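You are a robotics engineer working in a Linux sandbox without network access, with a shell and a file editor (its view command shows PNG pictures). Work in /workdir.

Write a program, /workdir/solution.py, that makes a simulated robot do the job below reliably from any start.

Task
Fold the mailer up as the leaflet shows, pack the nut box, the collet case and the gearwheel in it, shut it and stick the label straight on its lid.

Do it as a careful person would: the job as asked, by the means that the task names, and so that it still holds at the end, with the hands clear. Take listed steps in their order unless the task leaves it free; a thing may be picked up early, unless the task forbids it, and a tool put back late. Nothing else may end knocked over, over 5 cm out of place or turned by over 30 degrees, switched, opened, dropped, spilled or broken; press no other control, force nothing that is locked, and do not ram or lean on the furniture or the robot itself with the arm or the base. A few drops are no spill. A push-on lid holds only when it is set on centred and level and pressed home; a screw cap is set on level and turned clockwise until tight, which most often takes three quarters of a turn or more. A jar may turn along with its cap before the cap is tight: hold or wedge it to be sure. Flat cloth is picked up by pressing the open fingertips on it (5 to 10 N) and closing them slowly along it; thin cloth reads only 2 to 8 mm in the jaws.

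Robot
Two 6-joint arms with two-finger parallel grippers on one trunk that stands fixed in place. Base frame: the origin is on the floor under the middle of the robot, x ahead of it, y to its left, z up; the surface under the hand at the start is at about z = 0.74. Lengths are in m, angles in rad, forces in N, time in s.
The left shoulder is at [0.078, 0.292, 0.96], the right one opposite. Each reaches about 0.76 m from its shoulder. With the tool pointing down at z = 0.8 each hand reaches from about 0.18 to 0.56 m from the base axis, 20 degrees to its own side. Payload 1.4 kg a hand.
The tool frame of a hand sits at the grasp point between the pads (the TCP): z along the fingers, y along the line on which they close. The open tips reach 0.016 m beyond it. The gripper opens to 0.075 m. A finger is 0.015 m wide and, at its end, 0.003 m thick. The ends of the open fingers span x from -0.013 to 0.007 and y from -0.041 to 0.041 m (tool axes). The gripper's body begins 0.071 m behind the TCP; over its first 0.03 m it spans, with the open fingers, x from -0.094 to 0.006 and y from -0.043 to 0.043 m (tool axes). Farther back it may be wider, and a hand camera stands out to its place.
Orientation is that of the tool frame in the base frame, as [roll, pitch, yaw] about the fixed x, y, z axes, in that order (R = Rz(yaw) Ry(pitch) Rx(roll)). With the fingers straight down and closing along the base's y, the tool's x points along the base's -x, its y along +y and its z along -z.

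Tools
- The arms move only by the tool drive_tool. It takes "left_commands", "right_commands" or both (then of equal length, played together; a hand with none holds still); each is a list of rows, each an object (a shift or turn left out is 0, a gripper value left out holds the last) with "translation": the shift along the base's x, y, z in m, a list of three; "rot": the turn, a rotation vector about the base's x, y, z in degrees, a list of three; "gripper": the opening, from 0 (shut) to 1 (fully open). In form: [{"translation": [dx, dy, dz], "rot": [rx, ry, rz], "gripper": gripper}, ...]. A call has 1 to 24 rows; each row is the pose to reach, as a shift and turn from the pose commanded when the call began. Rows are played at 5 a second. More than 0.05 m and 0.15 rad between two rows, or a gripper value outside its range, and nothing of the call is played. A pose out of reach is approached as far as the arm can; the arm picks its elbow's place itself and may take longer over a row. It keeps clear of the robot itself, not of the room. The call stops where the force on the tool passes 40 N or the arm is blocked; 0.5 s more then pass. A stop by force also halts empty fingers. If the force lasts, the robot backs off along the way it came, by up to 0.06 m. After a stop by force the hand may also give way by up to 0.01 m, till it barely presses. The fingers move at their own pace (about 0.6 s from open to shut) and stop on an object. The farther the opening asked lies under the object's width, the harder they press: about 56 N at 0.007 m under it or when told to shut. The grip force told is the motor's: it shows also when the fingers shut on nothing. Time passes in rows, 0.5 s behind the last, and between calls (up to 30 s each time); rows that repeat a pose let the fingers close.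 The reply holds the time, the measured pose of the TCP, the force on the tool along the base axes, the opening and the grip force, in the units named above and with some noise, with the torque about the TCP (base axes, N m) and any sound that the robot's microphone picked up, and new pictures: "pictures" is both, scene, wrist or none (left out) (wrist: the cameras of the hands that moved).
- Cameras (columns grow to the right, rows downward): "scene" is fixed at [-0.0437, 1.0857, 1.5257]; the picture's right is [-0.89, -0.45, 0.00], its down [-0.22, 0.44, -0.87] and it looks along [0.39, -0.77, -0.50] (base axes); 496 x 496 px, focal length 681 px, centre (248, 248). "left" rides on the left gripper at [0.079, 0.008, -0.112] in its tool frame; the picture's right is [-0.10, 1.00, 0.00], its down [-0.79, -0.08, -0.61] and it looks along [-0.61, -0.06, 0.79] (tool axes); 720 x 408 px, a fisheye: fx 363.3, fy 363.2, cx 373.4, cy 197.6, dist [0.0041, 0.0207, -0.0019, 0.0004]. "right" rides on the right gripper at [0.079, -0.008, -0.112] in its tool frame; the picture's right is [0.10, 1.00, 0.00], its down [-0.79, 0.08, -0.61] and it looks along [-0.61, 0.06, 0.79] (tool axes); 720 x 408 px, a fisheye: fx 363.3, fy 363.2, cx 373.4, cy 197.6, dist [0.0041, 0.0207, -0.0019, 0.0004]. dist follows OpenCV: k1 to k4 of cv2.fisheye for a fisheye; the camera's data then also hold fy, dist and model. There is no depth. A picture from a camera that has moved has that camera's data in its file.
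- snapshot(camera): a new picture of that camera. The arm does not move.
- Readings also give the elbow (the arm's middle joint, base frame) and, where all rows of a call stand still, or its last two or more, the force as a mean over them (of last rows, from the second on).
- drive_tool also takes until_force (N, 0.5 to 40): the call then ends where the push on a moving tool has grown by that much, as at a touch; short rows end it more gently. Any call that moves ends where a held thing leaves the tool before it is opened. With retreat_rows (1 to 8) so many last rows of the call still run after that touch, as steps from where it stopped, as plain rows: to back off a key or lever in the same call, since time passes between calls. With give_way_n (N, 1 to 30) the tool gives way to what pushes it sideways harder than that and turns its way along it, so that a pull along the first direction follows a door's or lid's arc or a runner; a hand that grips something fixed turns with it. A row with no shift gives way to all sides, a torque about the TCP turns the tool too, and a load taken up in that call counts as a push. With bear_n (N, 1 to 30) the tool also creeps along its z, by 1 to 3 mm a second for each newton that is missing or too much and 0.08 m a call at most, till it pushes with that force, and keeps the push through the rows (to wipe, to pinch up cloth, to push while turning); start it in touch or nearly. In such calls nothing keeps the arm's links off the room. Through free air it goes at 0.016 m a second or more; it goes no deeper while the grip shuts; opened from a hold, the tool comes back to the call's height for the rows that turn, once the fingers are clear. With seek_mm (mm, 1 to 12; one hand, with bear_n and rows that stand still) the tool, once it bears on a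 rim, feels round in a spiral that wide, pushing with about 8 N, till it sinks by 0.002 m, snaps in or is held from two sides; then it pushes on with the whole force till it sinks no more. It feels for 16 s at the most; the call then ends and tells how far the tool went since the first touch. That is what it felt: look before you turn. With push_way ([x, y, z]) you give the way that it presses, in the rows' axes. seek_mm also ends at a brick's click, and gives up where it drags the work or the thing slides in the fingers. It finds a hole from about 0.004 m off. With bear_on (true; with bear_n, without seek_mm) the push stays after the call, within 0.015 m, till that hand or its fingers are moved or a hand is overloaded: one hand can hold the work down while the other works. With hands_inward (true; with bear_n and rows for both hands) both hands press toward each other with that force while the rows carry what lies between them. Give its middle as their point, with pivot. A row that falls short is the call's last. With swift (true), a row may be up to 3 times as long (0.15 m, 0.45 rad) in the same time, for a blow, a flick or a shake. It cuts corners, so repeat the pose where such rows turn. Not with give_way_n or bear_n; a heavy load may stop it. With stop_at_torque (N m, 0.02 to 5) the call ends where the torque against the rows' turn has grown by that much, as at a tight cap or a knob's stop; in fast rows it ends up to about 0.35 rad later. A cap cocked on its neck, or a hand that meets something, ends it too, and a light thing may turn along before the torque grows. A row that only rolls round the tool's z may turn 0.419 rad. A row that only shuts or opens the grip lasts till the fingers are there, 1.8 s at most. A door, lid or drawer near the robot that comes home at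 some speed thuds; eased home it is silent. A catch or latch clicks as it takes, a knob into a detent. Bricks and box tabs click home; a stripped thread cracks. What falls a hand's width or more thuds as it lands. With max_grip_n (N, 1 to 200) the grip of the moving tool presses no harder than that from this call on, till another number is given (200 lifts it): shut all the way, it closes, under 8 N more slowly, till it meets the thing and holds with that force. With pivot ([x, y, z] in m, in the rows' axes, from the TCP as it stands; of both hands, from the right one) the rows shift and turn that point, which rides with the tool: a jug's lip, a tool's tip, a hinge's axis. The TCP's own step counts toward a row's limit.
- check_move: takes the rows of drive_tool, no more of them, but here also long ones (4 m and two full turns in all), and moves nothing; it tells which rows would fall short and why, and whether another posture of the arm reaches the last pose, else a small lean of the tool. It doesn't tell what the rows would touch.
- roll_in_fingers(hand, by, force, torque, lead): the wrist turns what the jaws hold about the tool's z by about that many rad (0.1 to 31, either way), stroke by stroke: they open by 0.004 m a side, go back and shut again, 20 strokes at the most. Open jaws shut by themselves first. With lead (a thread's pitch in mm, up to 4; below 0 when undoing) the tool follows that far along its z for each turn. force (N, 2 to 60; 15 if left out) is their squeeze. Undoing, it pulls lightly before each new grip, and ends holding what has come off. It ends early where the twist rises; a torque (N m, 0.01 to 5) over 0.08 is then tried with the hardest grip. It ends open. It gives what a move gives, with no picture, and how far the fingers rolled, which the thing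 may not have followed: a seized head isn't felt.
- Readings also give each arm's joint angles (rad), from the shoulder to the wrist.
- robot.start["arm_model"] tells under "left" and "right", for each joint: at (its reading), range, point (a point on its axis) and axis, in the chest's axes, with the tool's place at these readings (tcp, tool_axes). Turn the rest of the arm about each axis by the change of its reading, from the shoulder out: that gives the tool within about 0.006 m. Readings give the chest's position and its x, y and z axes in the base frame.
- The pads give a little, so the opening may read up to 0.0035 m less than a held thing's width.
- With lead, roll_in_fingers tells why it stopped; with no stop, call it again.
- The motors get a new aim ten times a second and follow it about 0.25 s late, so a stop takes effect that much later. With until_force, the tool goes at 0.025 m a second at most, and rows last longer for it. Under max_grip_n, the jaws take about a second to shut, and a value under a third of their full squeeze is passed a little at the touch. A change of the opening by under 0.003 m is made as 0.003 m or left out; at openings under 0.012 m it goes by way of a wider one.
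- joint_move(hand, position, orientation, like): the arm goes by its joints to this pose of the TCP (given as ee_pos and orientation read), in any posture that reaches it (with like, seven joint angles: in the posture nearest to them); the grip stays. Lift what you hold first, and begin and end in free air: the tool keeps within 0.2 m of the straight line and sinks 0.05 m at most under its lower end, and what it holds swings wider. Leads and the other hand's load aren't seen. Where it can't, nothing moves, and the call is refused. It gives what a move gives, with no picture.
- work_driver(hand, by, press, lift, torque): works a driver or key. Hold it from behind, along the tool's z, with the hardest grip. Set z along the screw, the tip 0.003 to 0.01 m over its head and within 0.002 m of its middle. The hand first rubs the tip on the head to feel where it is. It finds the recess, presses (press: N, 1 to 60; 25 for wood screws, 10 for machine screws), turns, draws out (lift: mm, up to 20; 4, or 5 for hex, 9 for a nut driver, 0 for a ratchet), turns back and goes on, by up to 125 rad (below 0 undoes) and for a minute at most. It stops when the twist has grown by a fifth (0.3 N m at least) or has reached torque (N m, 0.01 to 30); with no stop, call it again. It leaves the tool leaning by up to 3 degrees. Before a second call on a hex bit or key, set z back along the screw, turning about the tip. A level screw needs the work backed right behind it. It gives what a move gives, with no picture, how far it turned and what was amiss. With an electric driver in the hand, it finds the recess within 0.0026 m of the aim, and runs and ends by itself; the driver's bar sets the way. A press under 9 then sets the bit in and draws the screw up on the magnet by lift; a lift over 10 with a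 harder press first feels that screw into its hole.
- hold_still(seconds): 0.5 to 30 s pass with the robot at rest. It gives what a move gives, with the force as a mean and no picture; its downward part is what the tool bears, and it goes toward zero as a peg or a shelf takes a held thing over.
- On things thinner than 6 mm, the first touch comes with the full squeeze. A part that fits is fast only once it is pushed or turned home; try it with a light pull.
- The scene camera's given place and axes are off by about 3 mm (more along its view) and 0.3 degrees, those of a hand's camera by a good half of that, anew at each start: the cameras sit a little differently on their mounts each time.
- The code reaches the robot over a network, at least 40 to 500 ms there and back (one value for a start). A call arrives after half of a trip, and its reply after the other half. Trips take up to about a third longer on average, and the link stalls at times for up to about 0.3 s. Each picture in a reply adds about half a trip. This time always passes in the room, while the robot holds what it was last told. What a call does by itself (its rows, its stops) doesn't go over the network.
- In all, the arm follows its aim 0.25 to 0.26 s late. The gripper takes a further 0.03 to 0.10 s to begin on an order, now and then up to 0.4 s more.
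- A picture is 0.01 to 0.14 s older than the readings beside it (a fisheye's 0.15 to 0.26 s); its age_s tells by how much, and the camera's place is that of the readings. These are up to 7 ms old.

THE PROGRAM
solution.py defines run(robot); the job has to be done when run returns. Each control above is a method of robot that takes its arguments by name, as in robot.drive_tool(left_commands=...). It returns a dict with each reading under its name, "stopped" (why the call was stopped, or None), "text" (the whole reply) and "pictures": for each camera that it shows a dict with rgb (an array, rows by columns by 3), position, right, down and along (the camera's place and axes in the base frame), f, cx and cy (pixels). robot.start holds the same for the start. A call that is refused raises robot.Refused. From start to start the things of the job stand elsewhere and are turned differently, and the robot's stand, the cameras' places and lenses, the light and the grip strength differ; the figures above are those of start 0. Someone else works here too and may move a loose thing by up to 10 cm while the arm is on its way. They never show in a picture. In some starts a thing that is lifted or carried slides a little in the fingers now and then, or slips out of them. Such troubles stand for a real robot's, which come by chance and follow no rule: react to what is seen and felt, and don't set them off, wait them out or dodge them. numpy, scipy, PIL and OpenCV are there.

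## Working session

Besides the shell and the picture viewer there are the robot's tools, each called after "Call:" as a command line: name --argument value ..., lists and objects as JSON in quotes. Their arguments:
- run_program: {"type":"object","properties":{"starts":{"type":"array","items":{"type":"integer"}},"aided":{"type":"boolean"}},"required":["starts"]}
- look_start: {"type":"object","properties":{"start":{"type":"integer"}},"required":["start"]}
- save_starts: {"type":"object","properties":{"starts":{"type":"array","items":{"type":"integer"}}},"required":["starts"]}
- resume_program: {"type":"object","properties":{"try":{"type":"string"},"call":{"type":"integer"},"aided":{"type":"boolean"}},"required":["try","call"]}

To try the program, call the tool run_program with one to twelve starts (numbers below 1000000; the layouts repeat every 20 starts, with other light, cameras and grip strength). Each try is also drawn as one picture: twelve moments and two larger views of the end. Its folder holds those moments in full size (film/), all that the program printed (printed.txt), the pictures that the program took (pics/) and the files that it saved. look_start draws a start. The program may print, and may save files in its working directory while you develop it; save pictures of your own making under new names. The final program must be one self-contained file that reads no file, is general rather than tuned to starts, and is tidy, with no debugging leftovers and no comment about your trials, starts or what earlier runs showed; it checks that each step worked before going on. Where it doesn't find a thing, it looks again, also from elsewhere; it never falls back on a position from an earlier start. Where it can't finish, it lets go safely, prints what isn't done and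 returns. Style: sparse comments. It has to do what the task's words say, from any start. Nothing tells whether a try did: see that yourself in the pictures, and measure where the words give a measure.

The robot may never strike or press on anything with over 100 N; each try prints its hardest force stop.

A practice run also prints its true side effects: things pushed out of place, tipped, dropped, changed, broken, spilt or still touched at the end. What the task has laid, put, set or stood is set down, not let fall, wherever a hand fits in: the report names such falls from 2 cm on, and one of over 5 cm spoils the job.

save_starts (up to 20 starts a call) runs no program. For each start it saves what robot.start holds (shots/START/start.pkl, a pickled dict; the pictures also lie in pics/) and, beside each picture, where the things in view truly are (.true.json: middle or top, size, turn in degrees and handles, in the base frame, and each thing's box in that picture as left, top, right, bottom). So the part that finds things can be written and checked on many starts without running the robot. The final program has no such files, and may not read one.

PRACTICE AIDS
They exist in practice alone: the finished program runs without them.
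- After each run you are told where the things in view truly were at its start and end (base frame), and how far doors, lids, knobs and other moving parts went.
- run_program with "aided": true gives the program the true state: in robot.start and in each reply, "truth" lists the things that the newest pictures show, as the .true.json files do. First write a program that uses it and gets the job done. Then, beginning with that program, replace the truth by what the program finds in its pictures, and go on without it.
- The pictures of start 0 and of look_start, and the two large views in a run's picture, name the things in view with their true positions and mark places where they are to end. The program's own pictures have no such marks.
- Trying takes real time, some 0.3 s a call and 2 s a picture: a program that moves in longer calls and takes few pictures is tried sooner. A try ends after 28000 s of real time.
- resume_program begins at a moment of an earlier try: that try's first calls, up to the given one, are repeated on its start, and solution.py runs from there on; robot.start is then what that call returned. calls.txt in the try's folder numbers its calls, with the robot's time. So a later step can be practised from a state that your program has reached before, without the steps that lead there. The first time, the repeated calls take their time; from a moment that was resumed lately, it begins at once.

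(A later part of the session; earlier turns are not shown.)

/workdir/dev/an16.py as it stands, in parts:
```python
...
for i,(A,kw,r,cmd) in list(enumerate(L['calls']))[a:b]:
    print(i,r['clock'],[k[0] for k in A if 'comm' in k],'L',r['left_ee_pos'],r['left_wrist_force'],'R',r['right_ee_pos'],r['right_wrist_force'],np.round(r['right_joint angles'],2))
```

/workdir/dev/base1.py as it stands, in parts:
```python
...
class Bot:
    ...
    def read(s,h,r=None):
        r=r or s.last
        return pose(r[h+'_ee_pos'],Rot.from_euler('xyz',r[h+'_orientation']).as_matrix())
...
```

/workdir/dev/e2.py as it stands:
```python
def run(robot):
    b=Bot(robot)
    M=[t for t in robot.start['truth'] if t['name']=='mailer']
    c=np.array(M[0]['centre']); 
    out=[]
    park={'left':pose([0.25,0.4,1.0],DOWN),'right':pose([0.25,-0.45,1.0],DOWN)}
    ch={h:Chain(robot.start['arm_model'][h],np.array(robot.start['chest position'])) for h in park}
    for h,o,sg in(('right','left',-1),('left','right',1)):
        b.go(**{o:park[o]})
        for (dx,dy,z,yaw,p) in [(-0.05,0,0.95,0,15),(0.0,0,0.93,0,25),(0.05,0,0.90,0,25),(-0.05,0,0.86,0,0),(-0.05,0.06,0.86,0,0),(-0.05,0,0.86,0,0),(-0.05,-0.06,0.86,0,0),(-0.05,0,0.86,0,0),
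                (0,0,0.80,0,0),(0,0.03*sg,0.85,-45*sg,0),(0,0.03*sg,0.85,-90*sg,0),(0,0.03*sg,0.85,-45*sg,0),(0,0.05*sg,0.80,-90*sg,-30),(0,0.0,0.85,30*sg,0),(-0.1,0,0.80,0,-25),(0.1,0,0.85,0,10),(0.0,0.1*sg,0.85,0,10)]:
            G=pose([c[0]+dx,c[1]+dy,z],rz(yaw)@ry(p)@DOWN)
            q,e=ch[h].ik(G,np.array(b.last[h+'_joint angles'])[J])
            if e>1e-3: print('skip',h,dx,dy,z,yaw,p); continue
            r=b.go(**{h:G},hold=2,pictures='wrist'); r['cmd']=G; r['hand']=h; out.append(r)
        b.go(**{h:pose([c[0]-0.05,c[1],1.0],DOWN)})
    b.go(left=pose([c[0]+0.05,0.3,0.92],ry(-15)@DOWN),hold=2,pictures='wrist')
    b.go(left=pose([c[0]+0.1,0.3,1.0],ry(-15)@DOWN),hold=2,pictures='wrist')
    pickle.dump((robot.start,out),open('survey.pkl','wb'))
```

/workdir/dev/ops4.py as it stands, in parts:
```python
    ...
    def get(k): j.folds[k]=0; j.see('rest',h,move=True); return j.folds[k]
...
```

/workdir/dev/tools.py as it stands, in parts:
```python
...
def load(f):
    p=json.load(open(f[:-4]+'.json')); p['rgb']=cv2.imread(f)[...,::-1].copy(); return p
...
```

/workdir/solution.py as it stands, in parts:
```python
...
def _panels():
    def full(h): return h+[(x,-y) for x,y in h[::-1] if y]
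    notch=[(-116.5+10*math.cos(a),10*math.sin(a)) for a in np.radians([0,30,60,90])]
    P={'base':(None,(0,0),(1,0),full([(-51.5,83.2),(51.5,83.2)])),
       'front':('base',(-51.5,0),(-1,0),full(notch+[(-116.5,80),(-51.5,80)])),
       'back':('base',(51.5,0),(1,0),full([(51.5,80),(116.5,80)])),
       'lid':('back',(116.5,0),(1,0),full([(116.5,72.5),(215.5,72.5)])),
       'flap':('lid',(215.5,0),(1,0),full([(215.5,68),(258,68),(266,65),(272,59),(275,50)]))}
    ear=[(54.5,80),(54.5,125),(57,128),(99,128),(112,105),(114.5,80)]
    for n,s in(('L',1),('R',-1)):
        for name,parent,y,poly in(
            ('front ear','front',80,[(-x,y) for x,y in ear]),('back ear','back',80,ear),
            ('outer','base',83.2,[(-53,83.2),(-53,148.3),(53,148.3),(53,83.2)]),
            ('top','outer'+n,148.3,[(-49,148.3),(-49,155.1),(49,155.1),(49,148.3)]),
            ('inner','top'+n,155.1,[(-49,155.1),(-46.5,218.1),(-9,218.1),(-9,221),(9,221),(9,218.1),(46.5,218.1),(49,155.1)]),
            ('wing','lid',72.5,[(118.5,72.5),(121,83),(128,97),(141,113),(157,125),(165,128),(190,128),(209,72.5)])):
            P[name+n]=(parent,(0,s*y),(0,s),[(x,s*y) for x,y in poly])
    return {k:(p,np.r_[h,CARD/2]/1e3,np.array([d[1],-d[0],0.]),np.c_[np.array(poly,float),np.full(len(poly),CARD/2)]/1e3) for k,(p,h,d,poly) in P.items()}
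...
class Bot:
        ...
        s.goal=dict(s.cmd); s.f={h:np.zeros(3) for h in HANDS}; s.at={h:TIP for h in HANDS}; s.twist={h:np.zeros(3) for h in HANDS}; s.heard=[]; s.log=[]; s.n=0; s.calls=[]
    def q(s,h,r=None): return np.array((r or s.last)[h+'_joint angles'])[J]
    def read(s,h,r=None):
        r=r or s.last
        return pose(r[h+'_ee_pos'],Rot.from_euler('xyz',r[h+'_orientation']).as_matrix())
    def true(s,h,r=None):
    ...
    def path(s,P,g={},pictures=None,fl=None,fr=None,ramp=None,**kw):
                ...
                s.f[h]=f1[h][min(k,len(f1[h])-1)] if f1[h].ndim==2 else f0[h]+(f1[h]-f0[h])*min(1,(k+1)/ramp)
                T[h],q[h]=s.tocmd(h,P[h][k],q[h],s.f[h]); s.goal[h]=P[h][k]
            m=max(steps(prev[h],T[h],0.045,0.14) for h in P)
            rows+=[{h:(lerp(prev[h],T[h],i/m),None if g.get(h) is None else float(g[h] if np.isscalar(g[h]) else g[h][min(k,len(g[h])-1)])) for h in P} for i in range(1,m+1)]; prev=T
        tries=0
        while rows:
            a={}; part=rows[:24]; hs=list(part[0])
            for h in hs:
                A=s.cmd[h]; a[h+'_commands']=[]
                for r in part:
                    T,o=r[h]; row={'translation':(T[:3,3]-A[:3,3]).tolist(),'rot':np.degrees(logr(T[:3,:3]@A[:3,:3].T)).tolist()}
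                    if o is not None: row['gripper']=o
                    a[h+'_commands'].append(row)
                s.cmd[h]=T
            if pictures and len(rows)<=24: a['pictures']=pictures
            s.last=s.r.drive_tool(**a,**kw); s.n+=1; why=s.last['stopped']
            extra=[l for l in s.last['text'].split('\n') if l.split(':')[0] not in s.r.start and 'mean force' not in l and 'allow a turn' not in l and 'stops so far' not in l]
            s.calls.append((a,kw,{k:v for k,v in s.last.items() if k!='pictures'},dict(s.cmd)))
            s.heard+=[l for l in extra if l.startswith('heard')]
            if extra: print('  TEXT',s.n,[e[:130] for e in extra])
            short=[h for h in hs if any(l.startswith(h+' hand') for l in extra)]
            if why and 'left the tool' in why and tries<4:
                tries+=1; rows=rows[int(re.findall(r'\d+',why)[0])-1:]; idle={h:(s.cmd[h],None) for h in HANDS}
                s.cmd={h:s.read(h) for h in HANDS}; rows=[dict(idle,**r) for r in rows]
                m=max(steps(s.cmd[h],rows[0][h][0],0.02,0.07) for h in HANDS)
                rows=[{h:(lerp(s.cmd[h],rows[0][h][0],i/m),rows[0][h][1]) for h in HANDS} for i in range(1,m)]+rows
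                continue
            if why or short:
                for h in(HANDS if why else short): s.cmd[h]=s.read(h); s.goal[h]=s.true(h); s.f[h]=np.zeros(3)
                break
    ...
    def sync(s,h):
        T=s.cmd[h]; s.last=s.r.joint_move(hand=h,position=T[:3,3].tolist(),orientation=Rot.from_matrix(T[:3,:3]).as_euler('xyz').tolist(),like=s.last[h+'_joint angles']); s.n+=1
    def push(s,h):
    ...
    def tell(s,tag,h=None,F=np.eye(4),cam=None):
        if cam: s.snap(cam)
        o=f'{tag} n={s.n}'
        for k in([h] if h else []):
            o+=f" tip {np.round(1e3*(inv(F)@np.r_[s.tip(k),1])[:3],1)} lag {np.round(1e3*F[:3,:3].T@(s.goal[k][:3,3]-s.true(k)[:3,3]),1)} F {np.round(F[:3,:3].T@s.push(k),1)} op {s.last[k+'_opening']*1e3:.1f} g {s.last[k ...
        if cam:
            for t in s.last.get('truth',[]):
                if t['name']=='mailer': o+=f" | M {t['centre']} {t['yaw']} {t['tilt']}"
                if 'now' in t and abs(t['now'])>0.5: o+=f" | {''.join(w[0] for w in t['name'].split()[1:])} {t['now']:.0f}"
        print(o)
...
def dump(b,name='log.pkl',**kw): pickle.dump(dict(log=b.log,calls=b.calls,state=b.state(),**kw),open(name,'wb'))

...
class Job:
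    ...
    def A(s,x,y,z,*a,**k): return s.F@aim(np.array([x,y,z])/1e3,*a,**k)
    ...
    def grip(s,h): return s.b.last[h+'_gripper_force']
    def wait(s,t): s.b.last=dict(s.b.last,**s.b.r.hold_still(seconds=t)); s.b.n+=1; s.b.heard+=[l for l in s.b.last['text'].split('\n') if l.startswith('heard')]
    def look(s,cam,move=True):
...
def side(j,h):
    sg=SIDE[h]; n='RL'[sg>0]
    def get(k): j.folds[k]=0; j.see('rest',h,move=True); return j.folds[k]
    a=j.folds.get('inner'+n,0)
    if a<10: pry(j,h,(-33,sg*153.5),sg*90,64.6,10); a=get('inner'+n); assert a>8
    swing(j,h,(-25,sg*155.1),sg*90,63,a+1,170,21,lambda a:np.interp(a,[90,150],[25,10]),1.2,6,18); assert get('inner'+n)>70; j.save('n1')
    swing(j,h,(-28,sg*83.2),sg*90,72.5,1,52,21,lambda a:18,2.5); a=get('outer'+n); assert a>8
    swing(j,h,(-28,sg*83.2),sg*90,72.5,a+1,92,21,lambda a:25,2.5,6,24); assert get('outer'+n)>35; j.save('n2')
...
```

```bash
cd /workdir/dev; cat > lib0.py <<'E'
import pickle,glob,numpy as np,cv2
def logs(pat):
    for f in sorted(glob.glob(f'/workdir/runs/{pat}/log.pkl')):
        d=pickle.load(open(f,'rb')); L=d['log'] if isinstance(d,dict) and 'log' in d else []
        for i,e in enumerate(L):
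            for c,p in e.get('pics',{}).items(): yield f.split('/')[-2],i,c,p,e
E
python3 - <<'E'
exec(open('lib0.py').read())
import collections
cnt=collections.Counter()
ims=[]
for r,i,c,p,e in logs('0[5-9]*'):
    cnt[r,c]+=1
    if r[:3] in('052','063','080','091') and c!='scene': ims.append((r,i,c,p['rgb']))
print(dict(cnt))
print(len(ims))
sel=ims[::max(1,len(ims)//16)][:16]
o=[]
for r,i,c,im in sel:
    im=cv2.resize(im[...,::-1],None,fx=0.62,fy=0.62,interpolation=cv2.INTER_AREA); cv2.putText(im,f'{r[:3]} {i} {c}',(4,14),0,0.5,(0,255,255),1); o.append(im)
while len(o)%4: o.append(o[0]*0)
cv2.imwrite('/workdir/v/a.png',np.vstack([np.hstack(o[k:k+4]) for k in range(0,len(o),4)]))
E
```

```text
{('050_start9', 'right'): 9, ('050_start9', 'scene'): 11, ('051_start9', 'scene'): 10, ('052_start9', 'right'): 12, ('052_start9', 'scene'): 3, ('053_start9', 'right'): 10, ('053_start9', 'scene'): 2, ('054_start9', 'right'): 12, ('054_start9', 'scene'): 9, ('055_start9', 'left'): 6, ('055_start9', 'scene'): 8, ('056_start9', 'left'): 16, ('056_start9', 'scene'): 9, ('057_start9', 'left'): 10, ('057_start9', 'scene'): 2, ('058_start9', 'left'): 8, ('058_start9', 'scene'): 2, ('059_start9', 'left'): 9, ('059_start9', 'scene'): 1, ('060_start9', 'right'): 14, ('060_start9', 'scene'): 3, ('063_start9', 'right'): 15, ('063_start9', 'scene'): 11, ('064_start9', 'scene'): 6, ('064_start9', 'right'): 15, ('066_start9', 'right'): 15, ('066_start9', 'scene'): 2, ('067_start9', 'right'): 11, ('067_start9', 'scene'): 2, ('068_start9', 'right'): 6, ('069_start9', 'right'): 6, ('070_start9', 'right'): 14, ('070_start9', 'scene'): 3, ('071_start9', 'right'): 4, ('072_start9', 'right'): 4, ('073_start9', 'right'): 15, ('073_start9', 'scene'): 2, ('074_start9', 'right'): 12, ('075_start9', 'right'):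 12, ('076_start9', 'right'): 15, ('076_start9', 'scene'): 1, ('077_start9', 'right'): 14, ('078_start9', 'right'): 2, ('078_start9', 'left'): 15, ('078_start9', 'scene'): 8, ('079_start9', 'left'): 9, ('079_start9', 'scene'): 8, ('080_start9', 'left'): 18, ('081_start9', 'scene'): 3, ('081_start9', 'left'): 2, ('082_start9', 'scene'): 8, ('082_start9', 'left'): 7, ('083_start9', 'right'): 7, ('083_start9', 'left'): 4, ('083_start9', 'scene'): 13, ('084_start9', 'right'): 7, ('084_start9', 'left'): 4, ('084_start9', 'scene'): 13, ('085_start9', 'left'): 7, ('085_start9', 'right'): 4, ('085_start9', 'scene'): 3, ('086_start9', 'left'): 8, ('086_start9', 'scene'): 7, ('087_start9', 'left'): 10, ('087_start9', 'scene'): 12, ('088_start9', 'left'): 6, ('088_start9', 'right'): 3, ('088_start9', 'scene'): 2, ('089_start9', 'right'): 3, ('089_start9', 'left'): 11, ('089_start9', 'scene'): 9, ('090_start9', 'left'): 2, ('090_start9', 'right'): 9, ('091_start9', 'left'): 1, ('091_start9', 'scene'): 3, ('091_start9', 'right'): 11, ('092_start9', 'scene'): 1, ('092_start9', 'right'): 3, ('093_start9', 'left'): 5, ('093_start9', 'right'): 2, ('094_start9', 'left'): 6, ('094_start9', 'scene'): 1, ('094_start9', 'right'): 4, ('095_start0', 'left'): 9, ('095_start0', 'right'): 4, ('095_start14', 'left'): 9, ('095_start14', 'right'): 4, ('095_start3', 'left'): 9, ('095_start3', 'right'): 4}
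57
```

View /workdir/v/a.png

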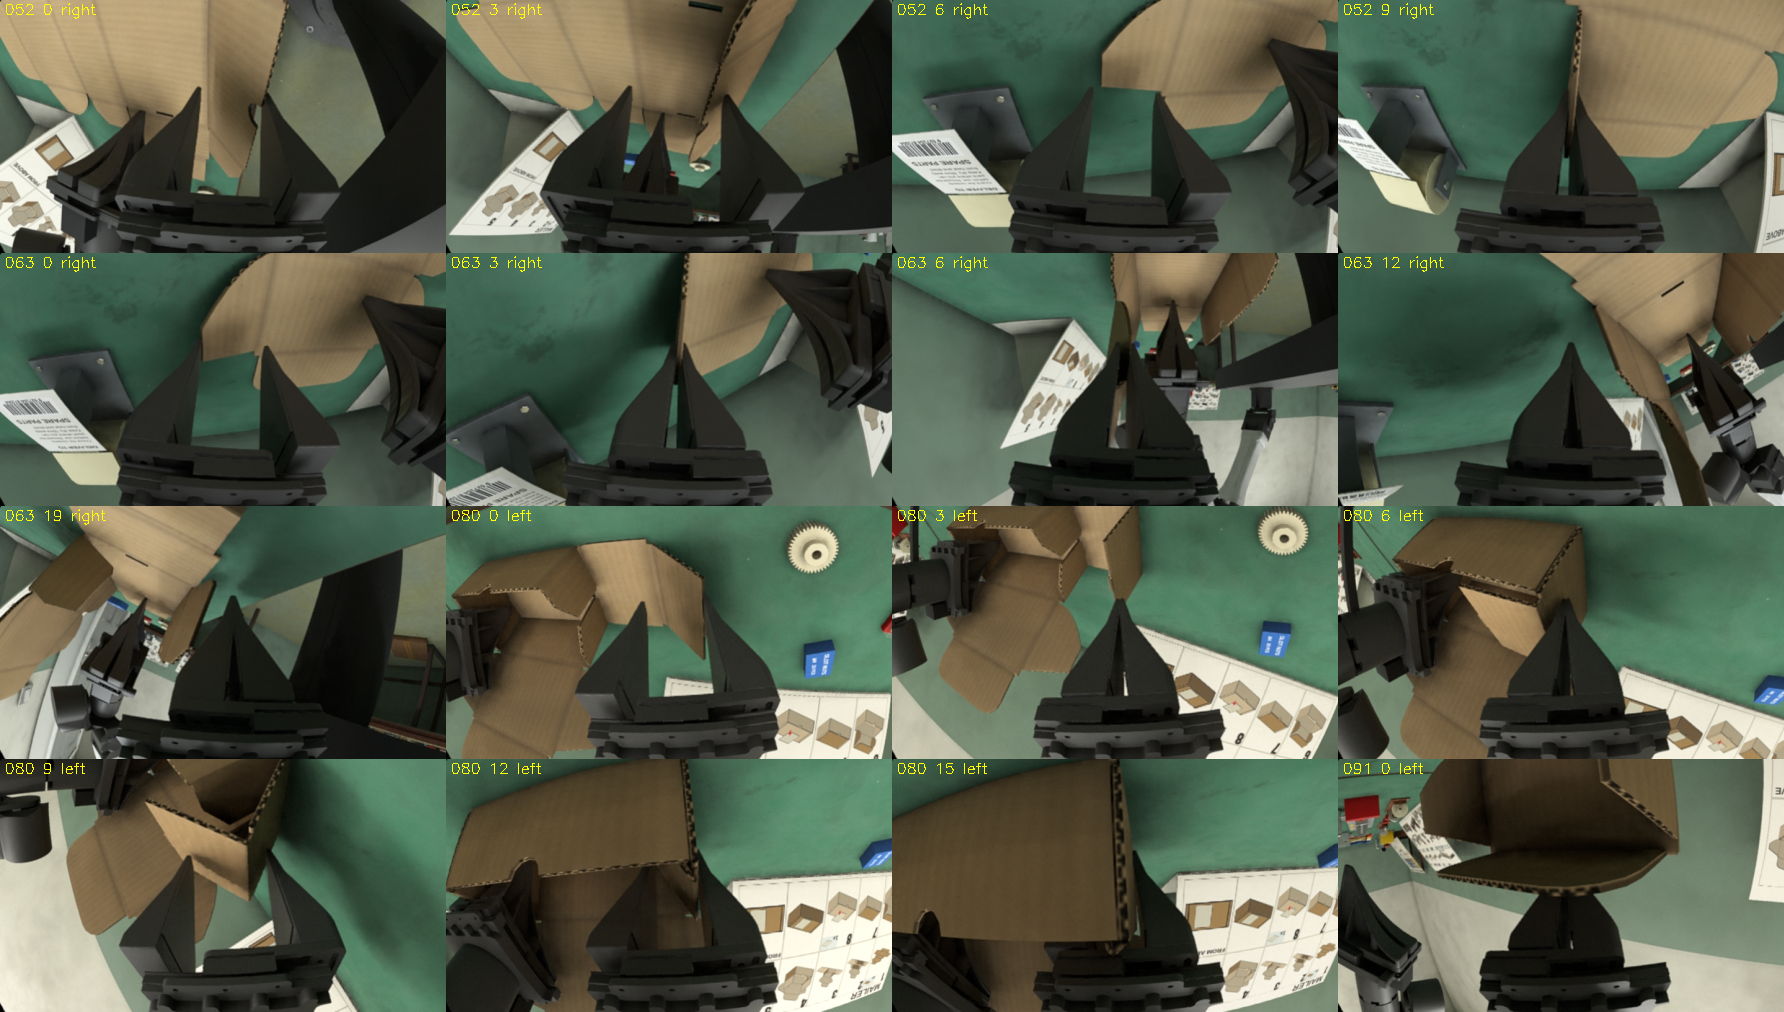

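```bash
cd /workdir/runs; for r in 063 064 066 070 076 077 078 079 080 081 082 089 090; do echo "## $r"; awk '/^def run\(robot\)/{p=1} p' ${r}_start9/solution.py | cut -c1-260; done; cat ../dev/arm.py | cut -c1-1500
```

```text
## 063
def run(robot):
    b,j=resume(robot); h='right'
    wing_lift(j); j.save('c'); assert j.folds['back']>33
    hook(j); j.save('d'); dump(b); assert j.folds['back']>75
    j.go(h,[j.A(100,-150,250,0,15),j.F@pose([0.04,-0.2,0.13],tilt(45,90,38,-1))])
    j.release('left'); j.press('left',-8,55,-90,38,20); j.save('d2')
    ear(j,h,'back'); j.save('e')
    j.go(h,[j.F@pose([-0.0,-0.19,0.14],tilt(20,70,35,-1)),j.F@pose([-0.02,-0.19,0.13],tilt(85,80,25,-1))])
    ear(j,h,'front'); j.save('f'); dump(b)
## 064
def run(robot):
    b,j=resume(robot); h='right'
    upright(j,h,'front')
    j.go(h,[j.F@pose([0.0,-0.2,0.13],tilt(70,90,45,-1))])
    upright(j,h,'back'); j.save('g')
    j.go(h,[j.A(20,-215,130,0,10)])
    inner_up(j,h); outer_up(j,h); j.folds['outerR']=max(j.folds.get('outerR',0),45); j.save('g2')
    roll_over(j,h)
    j.save('j'); dump(b)
## 066
def run(robot):
    b,j=resume(robot); h='right'
    j.go(h,[j.A(20,-215,130,0,10)])
    inner_up(j,h); outer_up(j,h); j.folds['outerR']=max(j.folds.get('outerR',0),45); j.folds['innerR']=min(j.folds['innerR'],40); j.save('g2')
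    roll_over(j,h)
    j.save('j'); dump(b)
## 070
def run(robot):
    b,j=resume(robot); h='right'
    j.folds['outerR']=0
    outer_push(j,h); j.save('g2'); dump(b)
    if not 35<j.folds['outerR']<70: print(j.look('scene')); j.folds['outerR']=46
    straddle(j,h)
    j.save('j'); dump(b)
## 076
def run(robot):
    b,j=resume(robot); h='right'; sg=-1
    j.look(h); b.cmd['left']=b.read('left'); b.goal['left']=b.true('left'); b.f['left']=np.zeros(3)
    G=lambda z,p=41,y=80:j.P(h,(-30,sg*y,z),ry(-p)@DOWN,np.array([4,0,-64.]))
    j.go(h,g=26,hold=2,max_grip_n=20)
    j.go(h,G(80),hold=2); j.see('a',h,move=True)
    j.go(h,G(78),16,hold=3); j.see('a',h,move=True)
    j.go(h,G(71),f=(0,0,-4),step=0.001,hold=1); j.see('touch',h)
    for f in(10,16,22,27,31,34):
        j.go(h,G(70),f=(0,0,-f),hold=5); j.wait(4); j.see(f'{f} {b.last["right_wrist_force"]} tip {1e3*b.tip(h)[2]-740:.1f}',h)
        if b.last['stopped']: break
    j.go(h,G(70),g=10,hold=5); j.wait(4); j.see('shut',h); b.snap('scene')
    j.go(h,G(70),g=0,hold=5); j.wait(4); j.see('shut',h)
    j.go(h,G(75),f=(0,0,0),hold=3); j.see('up',h)
    j.go(h,g=30,hold=3); j.see('open',h); j.save('k')
    j.go(h,G(150),hold=2); j.see('away',h,move=True); j.save('l'); dump(b)
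## 077
def run(robot):
    b,j=resume(robot); h='right'; sg=-1
    j.look(h); b.cmd['left']=b.read('left'); b.goal['left']=b.true('left'); b.f['left']=np.zeros(3)
    G=lambda z,p=41,y=83.5:j.P(h,(-24,sg*y,z),ry(-p)@DOWN,np.array([4,0,-65.]))
    j.go(h,g=36,hold=2,max_grip_n=3)
    j.go(h,G(80),hold=2); j.see('a',h,move=True)
    j.go(h,G(78),hold=2); j.go(h,g=22,hold=4); j.see('a',h,move=True)
    j.go(h,G(71),f=(0,0,-4),step=0.001,hold=1); j.see('touch',h)
    j.go(h,G(70),f=(3,0,-16),hold=5); j.see('16',h)
    j.go(h,g=10,hold=8); j.see('in',h)
    for f in(22,27,31):
        j.go(h,G(70),f=(f/5,0,-f),hold=5); j.wait(3); j.see(f'{f} {b.last["right_wrist_force"]} tip {1e3*b.tip(h)[2]-740:.1f}',h)
        if b.last['stopped']: break
    j.go(h,g=24,hold=5); j.see('open',h)
    j.go(h,g=10,hold=8,max_grip_n=6); j.see('in',h)
    j.go(h,G(75),f=(0,0,0),hold=3); j.see('up',h)
    j.go(h,g=30,hold=3); j.see('open',h); j.save('k')
    j.go(h,G(150),hold=2); j.see('away',h,move=True); j.save('l'); dump(b)
## 078
def run(robot):
    b,j=resume(robot); h='left'
    j.look('right'); j.go(h,pose([0,0,0.047]-0.08*b.goal[h][:3,2])@b.goal[h])
    hold_wall(j,'right'); j.go(h,j.A(-10,190,110,-30,20),0,hold=1); j.see('x',h,move=True); j.save('m0')
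    ear(j,h,'back'); ear(j,h,'front'); j.save('m'); dump(b)
    side(j,h); dump(b)
    straddle(j,h); j.save('o'); dump(b)
## 079
def run(robot):
    b,j=resume(robot); h='left'; j.held=np.array([-10,-80.])
    j.see('x',h,False); b.sync(h); j.go(h,b.goal[h],hold=2); j.see('x',h,move=True)
    try:
        ear(j,h,'back'); assert j.folds['back earL']>70; ear(j,h,'front'); j.save('m')
        side(j,h)
        straddle(j,h); j.save('o')
    finally: dump(b)
## 080
def run(robot):
    b,j=resume(robot); h='left'; j.held=np.array([-10,-80.])
    try:
        side(j,h)
        straddle(j,h); j.save('o')
    finally: dump(b)
## 081
def run(robot):
    b,j=resume(robot)
    try:
        b.twist['right']=np.zeros(3); drop(j,'right',30,80); j.go('left',b.goal['left']@pose([0,0,-0.08]))
        j.go('right',j.A(-60,-220,150,0,20)); j.go('left',j.A(-25,150,125,0,35)); j.see('free','left','scene',True)
        pack(j,(0.304,0.219),0,0,39); pack(j,(0.446,0.284),22,-44,36); pack(j,(0.367,0.377),-94,44,38)
        j.see('packed','left','left',True); j.save('p')
        wing(j,'left'); j.go('left',j.A(-60,220,150,0,20)); wing(j,'right'); j.save('q')
    finally: dump(b)
## 082
def run(robot):
    b,j=resume(robot)
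    try:
        b.twist['right']=np.zeros(3); drop(j,'right',30,80); j.go('left',b.goal['left']@pose([0,0,-0.08]))
        j.go('right',j.A(-60,-220,150,0,20)); j.go('left',j.A(-25,150,125,0,35)); j.see('free','left','scene',True)
        pack(j,(0.304,0.219),-70,0,39); pack(j,(0.446,0.284),22,-44,36); pack(j,(0.367,0.377),86,44,38)
        j.see('packed','left','left',True); j.save('p')
        wing(j,'left'); j.go('left',j.A(-60,220,150,0,20)); wing(j,'right'); j.save('q')
    finally: dump(b)
## 089
def run(robot):
    b,j=resume(robot); C=pose([0.365,-0.06,0.74])
    try:
        home(j,'right'); steady(j,'right',C); wing(j,'left'); unsteady(j,'right'); home(j,'left'); steady(j,'left',C); wing(j,'right'); unsteady(j,'left'); home(j,'right'); j.save('r'); tuck(j,'left'); j.save('t')
    finally: dump(b)
## 090
def run(robot):
    b,j=resume(robot); C=pose([0.365,-0.06,0.74])
    try:
        tuck(j,'left'); j.save('t')
    finally: dump(b)
ARM={'left': {'at': [0.41068, 0.06301, 0.0, 1.5865, 1.49226, 1.56853, 0.41225], 'range': [[-2.58309, 3.01942], [-1.53589, 2.05949], [0.0, 0.0], [0.03491, 3.05433], [-1.53589, 1.53589], [0.03491, 3.10669], [-2.05949, 2.05949]], 'point': [[0.06, 0.3, -0.0409], [0.0783, 0.292, 0.0], [0.0783, 0.292, 0.0], [0.0936, 0.2854, 0.2635], [0.3218, 0.186, 0.304], [0.358, 0.1702, 0.23], [0.3218, 0.1859, 0.1947]], 'axis': [[0.0, 0.0, -1.0], [0.3992, 0.9169, 0.0], [0.0, 0.0, 0.0], [0.3992, 0.9169, 0.0], [0.3992, 0.9169, 0.0], [0.9169, -0.3992, -0.0002], [0.0011, 0.002, 1.0]], 'slides': [False, False, False, False, False, False, False], 'tcp': [0.2776, 0.1856, 0.0638], 'tool_axes': [[-1.0, -0.0016, 0.0011], [-0.0016, 1.0, -0.002], [-0.0011, -0.002, -1.0]]}, 'right': {'at': [0.58381, 0.34767, 0.0, 1.4762, 1.31772, 1.56556, 0.58207], 'range': [[-2.58309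, 3.01942], [-1.53589, 2.05949], [0.0, 0.0], [0.03491, 3.05433], [-1.53589, 1.53589], [0.03491, 3.10669], [-2.05949, 2.05949]], 'point': [[0.06, -0.3, -0.0409], [0.0767, -0.289, 0.0], [0.0767, -0.289, 0.0], [0.1517, -0.2394, 0.2482], [0.3622, -0.1004, 0.245], [0.3951, -0.0786, 0.171], [0.3621, -0.1002, 0.1357]], 'axis': [[0.0, 0.0, 1.0], [-0.5512, 0.8344, 0.0], [0.0, 0.0, 0.0], [-0.5512, 0.8344, 0.0], [-0.5512, 0.8344, 0.0], [-0.8344, -0.5512, -0.0001], [-0.0028, 0.0044, -1.0]], 'slides': [False, False, False, False, False, False, False], 'tcp': [0.3177, -0.0997, 0.0048], 'tool_axes': [[-1.0, -0.0017, 0.0028], [-0.0017, 1.0, 0.0044], [-0.0028, 0.
```

```bash
mkdir -p /workdir/sol; cd /workdir/sol; cat > p1.py <<'E'
"""Fold the mailer, pack it, shut it and label it.

Lengths are in mm, forces in N, joint angles in rad and all other angles in degrees.
The mailer's frame lies under the middle of its base: x toward the lid, y to the left, z up.
"""
import math
import re

import cv2
import numpy as np
from scipy.spatial.distance import cdist
from scipy.spatial.transform import Rotation

TABLE = 740.0
UP = np.array([0.0, 0.0, 1.0])
DOWN = np.diag([-1.0, 1.0, -1.0])


class Trouble(Exception):
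    """A step did not go as planned."""


# ---------------------------------------------------------------- geometry

def sin(a):
    return math.sin(math.radians(a))


def cos(a):
    return math.cos(math.radians(a))


def rotv(v):
    return cv2.Rodrigues(np.array(v, float))[0]


def logr(R):
    return Rotation.from_matrix(R).as_rotvec()


def rx(a):
    return rotv([math.radians(a), 0, 0])


def ry(a):
    return rotv([0, math.radians(a), 0])


def rz(a):
    return rotv([0, 0, math.radians(a)])


def pose(p=(0, 0, 0), R=np.eye(3)):
    T = np.eye(4)
    T[:3, :3], T[:3, 3] = R, p
    return T


def inv(T):
    return pose(-T[:3, :3].T @ T[:3, 3], T[:3, :3].T)


def apply(T, P):
    return np.asarray(P, float) @ T[:3, :3].T + T[:3, 3]


def heading(T):
    return math.degrees(math.atan2(T[1, 0], T[0, 0]))


def on_table(x, y, yaw=0):
    return pose([x, y, TABLE], rz(yaw))


def gap(A, B):
    """Distance and angle between two poses."""
    return np.linalg.norm(B[:3, 3] - A[:3, 3]), math.degrees(np.linalg.norm(logr(B[:3, :3] @ A[:3, :3].T)))


def between(A, B, u):
    return pose(A[:3, 3] + (B[:3, 3] - A[:3, 3]) * u, rotv(logr(B[:3, :3] @ A[:3, :3].T) * u) @ A[:3, :3])


def row_count(A, B, step, turn):
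    d, a = gap(A, B)
    return max(1, math.ceil(max(d / step, a / turn) - 1e-6))


def back(T, d, up=0):
    """The tool pose T drawn back along the fingers and raised."""
    return pose(up * UP - d * T[:3, 2]) @ T


def pitched(yaw, pitch, roll=0):
    return rz(yaw) @ ry(-pitch) @ rx(roll) @ DOWN


def leaning(side, yaw, toward, lean):
    """Fingers that lean toward an azimuth; both azimuths count inward for the given side."""
    return rotv(math.radians(lean) * np.array([sin(-side * toward), -cos(toward), 0])) @ rz(-side * yaw) @ DOWN


# ---------------------------------------------------------------- the blank

CARD = 3.0


def cut_blank():
    """Each panel as (parent, point on its hinge, hinge axis, outline)."""
    def mirrored(half):
        return half + [(x, -y) for x, y in half[::-1] if y]

    notch = [(-116.5 + 10 * cos(a), 10 * sin(a)) for a in (0, 30, 60, 90)]
    panels = {
        'base': (None, (0, 0), (1, 0), mirrored([(-51.5, 83.2), (51.5, 83.2)])),
        'front': ('base', (-51.5, 0), (-1, 0), mirrored(notch + [(-116.5, 80), (-51.5, 80)])),
        'back': ('base', (51.5, 0), (1, 0), mirrored([(51.5, 80), (116.5, 80)])),
        'lid': ('back', (116.5, 0), (1, 0), mirrored([(116.5, 72.5), (215.5, 72.5)])),
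        'flap': ('lid', (215.5, 0), (1, 0), mirrored([(215.5, 68), (258, 68), (266, 65), (272, 59), (275, 50)]))}
    ear = [(54.5, 80), (54.5, 125), (57, 128), (99, 128), (112, 105), (114.5, 80)]
    inner = [(-49, 155.1), (-46.5, 218.1), (-9, 218.1), (-9, 221), (9, 221), (9, 218.1), (46.5, 218.1), (49, 155.1)]
    wing = [(118.5, 72.5), (121, 83), (128, 97), (141, 113), (157, 125), (165, 128), (190, 128), (209, 72.5)]
    for n, s in (('left ', 1), ('right ', -1)):
        for name, parent, y, outline in (
                ('front ear', 'front', 80, [(-x, y) for x, y in ear]), ('back ear', 'back', 80, ear),
                ('outer', 'base', 83.2, [(-53, 83.2), (-53, 148.3), (53, 148.3), (53, 83.2)]),
                ('top', n + 'outer', 148.3, [(-49, 148.3), (-49, 155.1), (49, 155.1), (49, 148.3)]),
                ('inner', n + 'top', 155.1, inner), ('wing', 'lid', 72.5, wing)):
            panels[n + name] = (parent, (0, s * y), (0, s), [(x, s * y) for x, y in outline])
    return {name: (parent, np.r_[hinge, CARD / 2], np.array([d[1], -d[0], 0.0]), np.array(outline, np.float32))
            for name, (parent, hinge, d, outline) in panels.items()}


PANELS = cut_blank()
HINGES = list(PANELS)[1:]


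def unfold(frame, folds):
    """The frame of each panel, to be applied to its coordinates on the flat blank."""
    T = {'base': frame}
    for name in HINGES:
        parent, hinge, axis, _ = PANELS[name]
        R = rotv(axis * math.radians(folds.get(name, 0)))
        T[name] = T[parent] @ pose(hinge - R @ hinge, R)
    return T


# ---------------------------------------------------------------- arms

JOINTS = [0, 1, 3, 4, 5, 6]
STIFFNESS = 1e3 * np.array([80, 80, 80, 10, 10, 10.0])
TIP = np.array([-3.0, 0, 16])
FINGER = np.array([(-3, 2, 12, 5), (0, 3, 0, 5), (-16, 3, 0, 5)] + [(x, 5, -20, 6) for x in (-2, -19, -36)]
                  + [(x, 8, -38, 8) for x in (-4, -32, -60)] + [(x, 15, -53, 14) for x in (-8, -46, -84)], float)
PALM = np.array([(x, y, -71, 15) for x in (-81, -55, -30, -5) for y in (-31, 0, 31)]
                + [(-44, 0, z, 36) for z in (-115, -155)] + [(-44, 0, z, 50) for z in (-205, -265)]
                + [(15, 0, -126, 13), (42, 0, -126, 13), (83, 0, -119, 27)], float)


def hand_parts(opening):
    """Spheres (x, y, z, radius) in the tool frame: two fingers and the rest of the hand."""
    return [(FINGER + [0, opening / 2, 0, 0]) * [1, s, 1, 1] for s in (1, -1)] + [PALM]


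class Arm:
    """The kinematics of one arm, its errors, its readings and what it was last told."""

    def __init__(self, name, start):
        model, chest = start['arm_model'][name], np.array(start['chest position'])
        self.name, self.side = name, 1 if name == 'left' else -1
        self.q0, self.limits = np.array(model['at'])[JOINTS], np.array(model['range'])[JOINTS]
        self.points = 1e3 * (np.array(model['point'])[JOINTS] + chest)
        self.axes = np.array(model['axis'])[JOINTS]
        self.axes /= np.linalg.norm(self.axes, axis=1)[:, None]
        self.cross = np.cross(np.eye(3), self.axes[:, None])
        self.tool = pose(1e3 * (model['tcp'] + chest), Rotation.from_matrix(np.transpose(model['tool_axes'])).as_matrix())
        self.errors = np.zeros(12)
        self.contact = TIP
        self.read(start)
        self.forget()
        self.in_step = True

    def read(self, reply):
        get = lambda key: reply[f'{self.name}_{key}']
        self.q = np.array(get('joint angles'))[JOINTS]
        self.reading = pose(1e3 * np.array(get('ee_pos')), Rotation.from_euler('xyz', get('orientation')).as_matrix())
        self.opening, self.grip = 1e3 * get('opening'), get('gripper_force')

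    def forget(self):
        """After a stop the arm stands where it is, and its aim is not exactly known."""
        self.command, self.goal, self.force, self.torque = self.reading, self.pose(), np.zeros(3), np.zeros(3)
        self.in_step = False

    def chain(self, q):
        """Joint points, joint axes and tool pose, for one posture or many."""
        a = (np.asarray(q) - self.q0)[..., None, None]
        T = np.zeros(a.shape[:-2] + (4, 4))
        T[..., :3, :3] = np.eye(3) + np.sin(a) * self.cross + (1 - np.cos(a)) * (self.cross @ self.cross)
        T[..., :3, 3] = self.points - (T[..., :3, :3] @ self.points[..., None])[..., 0]
        T[..., 3, 3] = 1
        for i in range(1, 6):
            T[..., i, :, :] = T[..., i - 1, :, :] @ T[..., i, :, :]
        R = T[..., :3, :3]
        return ((R @ self.points[..., None])[..., 0] + T[..., :3, 3], (R @ self.axes[..., None])[..., 0],
                T[..., 5, :, :] @ self.tool)

    def fk(self, q):
        return self.chain(q)[2]

    def jacobian(self, q):
        points, axes, T = self.chain(q)
        return T, np.vstack([np.cross(axes, T[:3, 3] - points).T, axes.T])

    def ik(self, G, q, rounds=40):
        """The posture for pose G and by how much it misses."""
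        for _ in range(rounds):
            T, J = self.jacobian(q)
            miss = np.r_[G[:3, 3] - T[:3, 3], 200 * cv2.Rodrigues(G[:3, :3] @ T[:3, :3].T)[0].ravel()]
            if np.linalg.norm(miss) < 0.01:
                break
            J[3:] *= 200
            dq = np.linalg.solve(J.T @ J + 10 * np.eye(6), J.T @ miss)
            q = np.clip(q + dq / max(1, np.abs(dq).max() / 0.4), *self.limits.T)
        return q, np.linalg.norm(miss)

    def posture(self, G):
        return min((self.ik(G, q) for q in (self.q, self.q0)), key=lambda found: round(found[1]))

    def offsets(self, q):
        return self.errors[:6]

    def pose(self):
        return self.fk(self.q + self.offsets(self.q)) @ inv(self.fk(self.q)) @ self.reading

    def lag(self):
        return apply(self.goal, self.contact) - apply(self.pose(), self.contact)

    def command_for(self, G, q, force):
        """The pose to ask for, so that the soft arm truly is at G while it pushes with this force."""
        q, miss = self.ik(G, q)
        if miss > 8:
            raise Trouble(f'a pose is out of reach of the {self.name} hand')
        T, J = self.jacobian(q)
        bend = J.T @ np.r_[force, np.cross(T[:3, :3] @ self.contact, force) + self.torque] / STIFFNESS
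        return self.fk(q - self.offsets(q) + bend) @ inv(T) @ G, q

    def spheres(self, Q, opening):
        """Centres and radii of spheres that fill the hand and the forearm, for each posture."""
        points, _, T = self.chain(Q)
        hand = np.vstack(hand_parts(opening))
        centres = hand[:, :3] @ T[:, :3, :3].transpose(0, 2, 1) + T[:, None, :3, 3]
        u = np.array([0, 0.3, 0.6, 0.9])[:, None]
        return (np.concatenate([centres, points[:, 3:4] * (1 - u) + points[:, 2:3] * u], 1),
                np.r_[hand[:, 3], [48] * len(u)])


def block(frame, low, high, margin):
    low, high = np.array(low, float), np.array(high, float)
    return frame @ pose((low + high) / 2), (high - low) / 2, margin


class Body:
    """Plays paths of true tool poses, with forces, on the two arms."""

    def __init__(self, robot):
        self.robot = robot
        self.left, self.right = self.arms = Arm('left', robot.start), Arm('right', robot.start)
        self.left.other, self.right.other = self.right, self.left
        self.clicks = 0

    def call(self, tool, **arguments):
        reply = getattr(self.robot, tool)(**arguments)
        if 'left_ee_pos' in reply:
            for arm in self.arms:
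                arm.read(reply)
        self.clicks += bool(re.search(r'heard.*click', reply['text']))
        return reply

    def wait(self, seconds):
        self.call('hold_still', seconds=seconds)

    def move(self, plans, step=30, turn=7, hold=0, **options):
        """Each plan is (poses, force, opening); force and opening are one value or a list with one for each pose.

        A single force is reached gradually, at the end of the move.
        """
        ways = {arm: [arm.goal] + plan[0] for arm, plan in plans.items()}
        marks = []
        for i in range(len(next(iter(ways.values()))) - 1):
            n = max(row_count(way[i], way[i + 1], step, turn) for way in ways.values())
            marks += [(i, k / n) for k in range(1, n + 1)]
        marks += marks[-1:] * hold
        rows, last = [], {arm: arm.command for arm in plans}
        q, start = {arm: arm.q for arm in plans}, {arm: arm.force for arm in plans}
        for k, (i, u) in enumerate(marks):
            row = {}
            for arm, (_, force, opening) in plans.items():
                listed = lambda v: v[min(max(i - 1, 0), len(v) - 1)] * (1 - u) + v[min(i, len(v) - 1)] * u
                if np.ndim(force) == 2:
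                    arm.force = listed(force)
                elif force is not None:
                    arm.force = start[arm] + (force - start[arm]) * (k + 1) / len(marks)
                arm.goal = between(ways[arm][i], ways[arm][i + 1], u)
                command, q[arm] = arm.command_for(arm.goal, q[arm], arm.force)
                row[arm] = command, listed(opening) if np.ndim(opening) else opening
            rows += self.rows_to(last, row, 45, 8)
            last = {arm: row[arm][0] for arm in plans}
        self.play(rows, options)

    @staticmethod
    def rows_to(poses, row, step, turn):
        n = max(row_count(poses[arm], row[arm][0], step, turn) for arm in row)
        return [{arm: (between(poses[arm], T, k / n), opening) for arm, (T, opening) in row.items()}
                for k in range(1, n + 1)]

    def play(self, rows, options, tries=4):
        while rows:
            commands = {}
            for arm in rows[0]:
                commands[arm.name + '_commands'] = listed = []
                for T, opening in (row[arm] for row in rows[:24]):
                    listed.append({'translation': ((T[:3, 3] - arm.command[:3, 3]) / 1e3).tolist(),
                                   'rot': np.degrees(logr(T[:3, :3] @ arm.command[:3, :3].T)).tolist()})
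                    if opening is not None:
                        listed[-1]['gripper'] = float(np.clip(opening / 75, 0, 1))
                arm.command = T
            reply = self.call('drive_tool', **commands, **options)
            why = reply['stopped'] or ''
            if 'left the tool' in why and tries:
                idle = {arm: (arm.command, None) for arm in self.arms}
                rows = [{**idle, **row} for row in rows[int(re.findall(r'\d+', why)[0]) - 1:]]
                for arm in self.arms:
                    arm.command, arm.in_step = arm.reading, False
                rows[:1] = self.rows_to({arm: arm.command for arm in self.arms}, rows[0], 20, 4)
                tries -= 1
                continue
            short = re.search(r'^(left|right) hand.*', reply['text'], re.M)
            if why or short:
                for arm in self.arms:
                    arm.forget()
                raise Trouble(why or short[0])
            rows = rows[24:]

    def get_in_step(self, arm):
        """In free air, make the robot's aim exactly the one that is kept here."""
        if not arm.in_step:
            like = np.zeros(7)
            like[JOINTS] = arm.q
            self.call('joint_move', hand=arm.name, position=(arm.command[:3, 3] / 1e3).tolist(), like=like.tolist(),
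                      orientation=Rotation.from_matrix(arm.command[:3, :3]).as_euler('xyz').tolist())
            arm.in_step = True

    def intrusion(self, arm, Q, opening, blocks):
        """How far the arm reaches into the margins round the blocks and the other arm, for each posture."""
        centres, radii = arm.spheres(np.atleast_2d(Q), opening)
        frames, half, margin = map(np.array, zip(*blocks))
        P = centres.reshape(-1, 3)
        out = np.abs((P - frames[:, None, :3, 3]) @ frames[:, :3, :3]) - half[:, None]
        distance = np.sqrt((np.maximum(out, 0) ** 2).sum(2)) + np.minimum(out.max(2), 0) - margin[:, None]
        others, sizes = arm.other.spheres([arm.other.q + arm.other.offsets(arm.other.q)], arm.other.opening)
        nearest = np.minimum(distance.min(0), (cdist(P, others[0]) - sizes - 20).min(1))
        return (radii - nearest.reshape(len(centres), -1)).max(1)

    def route(self, arm, G, opening, blocks):
        """Postures that lead to pose G and keep clear of things."""
        first = arm.ik(arm.goal, arm.q)[0]
        last, miss = arm.posture(G)
        if miss > 8:
            raise Trouble(f'a pose is out of reach of the {arm.name} hand')
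        at_start, at_end = self.intrusion(arm, [first, last], opening, blocks)

        def judge(vias):
            stops = [first, *vias, last]
            Q = np.vstack([np.linspace(a, b, 2 + int(np.abs(b - a) @ [16, 16, 14, 10, 8, 5]))[:-1]
                           for a, b in zip(stops, stops[1:])] + [last])
            run = np.r_[0, np.cumsum(np.linalg.norm(np.diff(Q, axis=0) * [400, 400, 350, 250, 200, 120], axis=1))]
            allowed = np.maximum(0, np.maximum(at_start - run / 4, at_end - (run[-1] - run) / 4))
            excess = np.maximum(0, self.intrusion(arm, Q, opening, blocks) - allowed)
            return (excess ** 2).sum() + run[-1] / 30, excess.max(), vias, Q

        best = judge(np.linspace(first, last, 4)[1:3])
        if best[1] > 2:
            backs = (0, 0), (50, 20), (20, 80), (70, 130)
            outs, ins = ([arm.ik(back(T, *b), q, 15)[0] for b in backs] for T, q in ((arm.goal, first), (G, last)))
            best = min([best] + [judge(np.array([a, b])) for a in outs for b in ins], key=lambda found: found[0])
        random = np.random.default_rng(0)
        for k in range(250):
            if best[1] < 3:
                break
            shift = random.normal(size=(2, 6)) * (random.random((2, 6)) < 0.5) * (0.08, 0.3)[k % 2]
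            best = min(best, judge(np.clip(best[2] + shift, *arm.limits.T)), key=lambda found: found[0])
        return list(arm.fk(best[3][1:-1])) + [G], best[1]
E
cat > dv.py <<'E'
import pickle,time,os,sys
np.set_printoptions(suppress=True,precision=2,linewidth=200)
def tframe(truth,name='mailer'):
    m=[t for t in truth if t['name']==name]
    return on_table(1e3*m[0]['centre'][0],1e3*m[0]['centre'][1],m[0]['yaw']+90) if m else None
def jpg(p):
    q={k:v for k,v in p.items() if k!='rgb'}; q['png']=cv2.imencode('.png',p['rgb'],[cv2.IMWRITE_PNG_COMPRESSION,1])[1]; return q
E
cat > x1.py <<'E'
def run(robot):
    b=Body(robot); tr=robot.start['truth']; F=tframe(tr); L=tframe(tr,'label'); rng=np.random.default_rng(1); I=np.eye(4); D=[]
    blocks=[block(I,(-500,-900,600),(900,900,TABLE),50),block(I,(-200,-470,600),(168,470,850),25),block(L,(-43,-42,0),(150,42,82),45),block(L,(-25,365,0),(200,785,265),40),block(L,(180,-900,0),(400,900,900),50)]
    try:
        for arm in b.arms:
            o=arm.other; P,e=b.route(o,pose([260,o.side*420,1000],DOWN),75,blocks); b.move({o:(P,None,None)})
            C=[]
            while len(C)<36:
                R=leaning(arm.side,rng.uniform(-30,110),rng.uniform(-10,110),rng.uniform(0,55))
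                G=pose(apply(F,[rng.uniform(-130,200),arm.side*rng.uniform(-60,230),rng.uniform(70,170)]),R); q,m=arm.ik(G,arm.q0)
                if m>0.1 or np.minimum(q-arm.limits[:,0],arm.limits[:,1]-q).min()<0.12 or b.intrusion(arm,q,30,blocks)[0]>0: continue
                c=apply(G,[79,0,-112]); v=(apply(F,[50,0,0])-c)@R; v/=np.linalg.norm(v)
                if v@[-0.35,0,0.94]<0.88: continue
                C.append((q,G))
            while C:
                q,G=C.pop(int(np.argmin([np.abs(c[0]-arm.q).max() for c in C])))
                t=time.process_time(); P,e=b.route(arm,G,30,blocks); t=time.process_time()-t
                try: b.move({arm:(P,None,0)},hold=3,step=35)
                except Trouble as x: print(x); b.get_in_step(arm); continue
                r=b.call('snapshot',camera=arm.name)
                D.append(dict(h=arm.name,q=arm.q,T=arm.reading,cmd=arm.command,p=jpg(r['pictures'][arm.name]),force=r.get(arm.name+'_wrist_force'),truth=r.get('truth'),keys=list(r)))
                if e>3 or t>0.2: print('route',e,t)
    finally: pickle.dump(dict(D=D,F=F,start={k:v for k,v in robot.start.items() if k!='pictures'}),open('arm.pkl','wb'))
    print(len(D),D[0]['keys'])
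E
cat p1.py dv.py x1.py > ../solution.py; python3 -m py_compile ../solution.py
```

```text
(no output)
```

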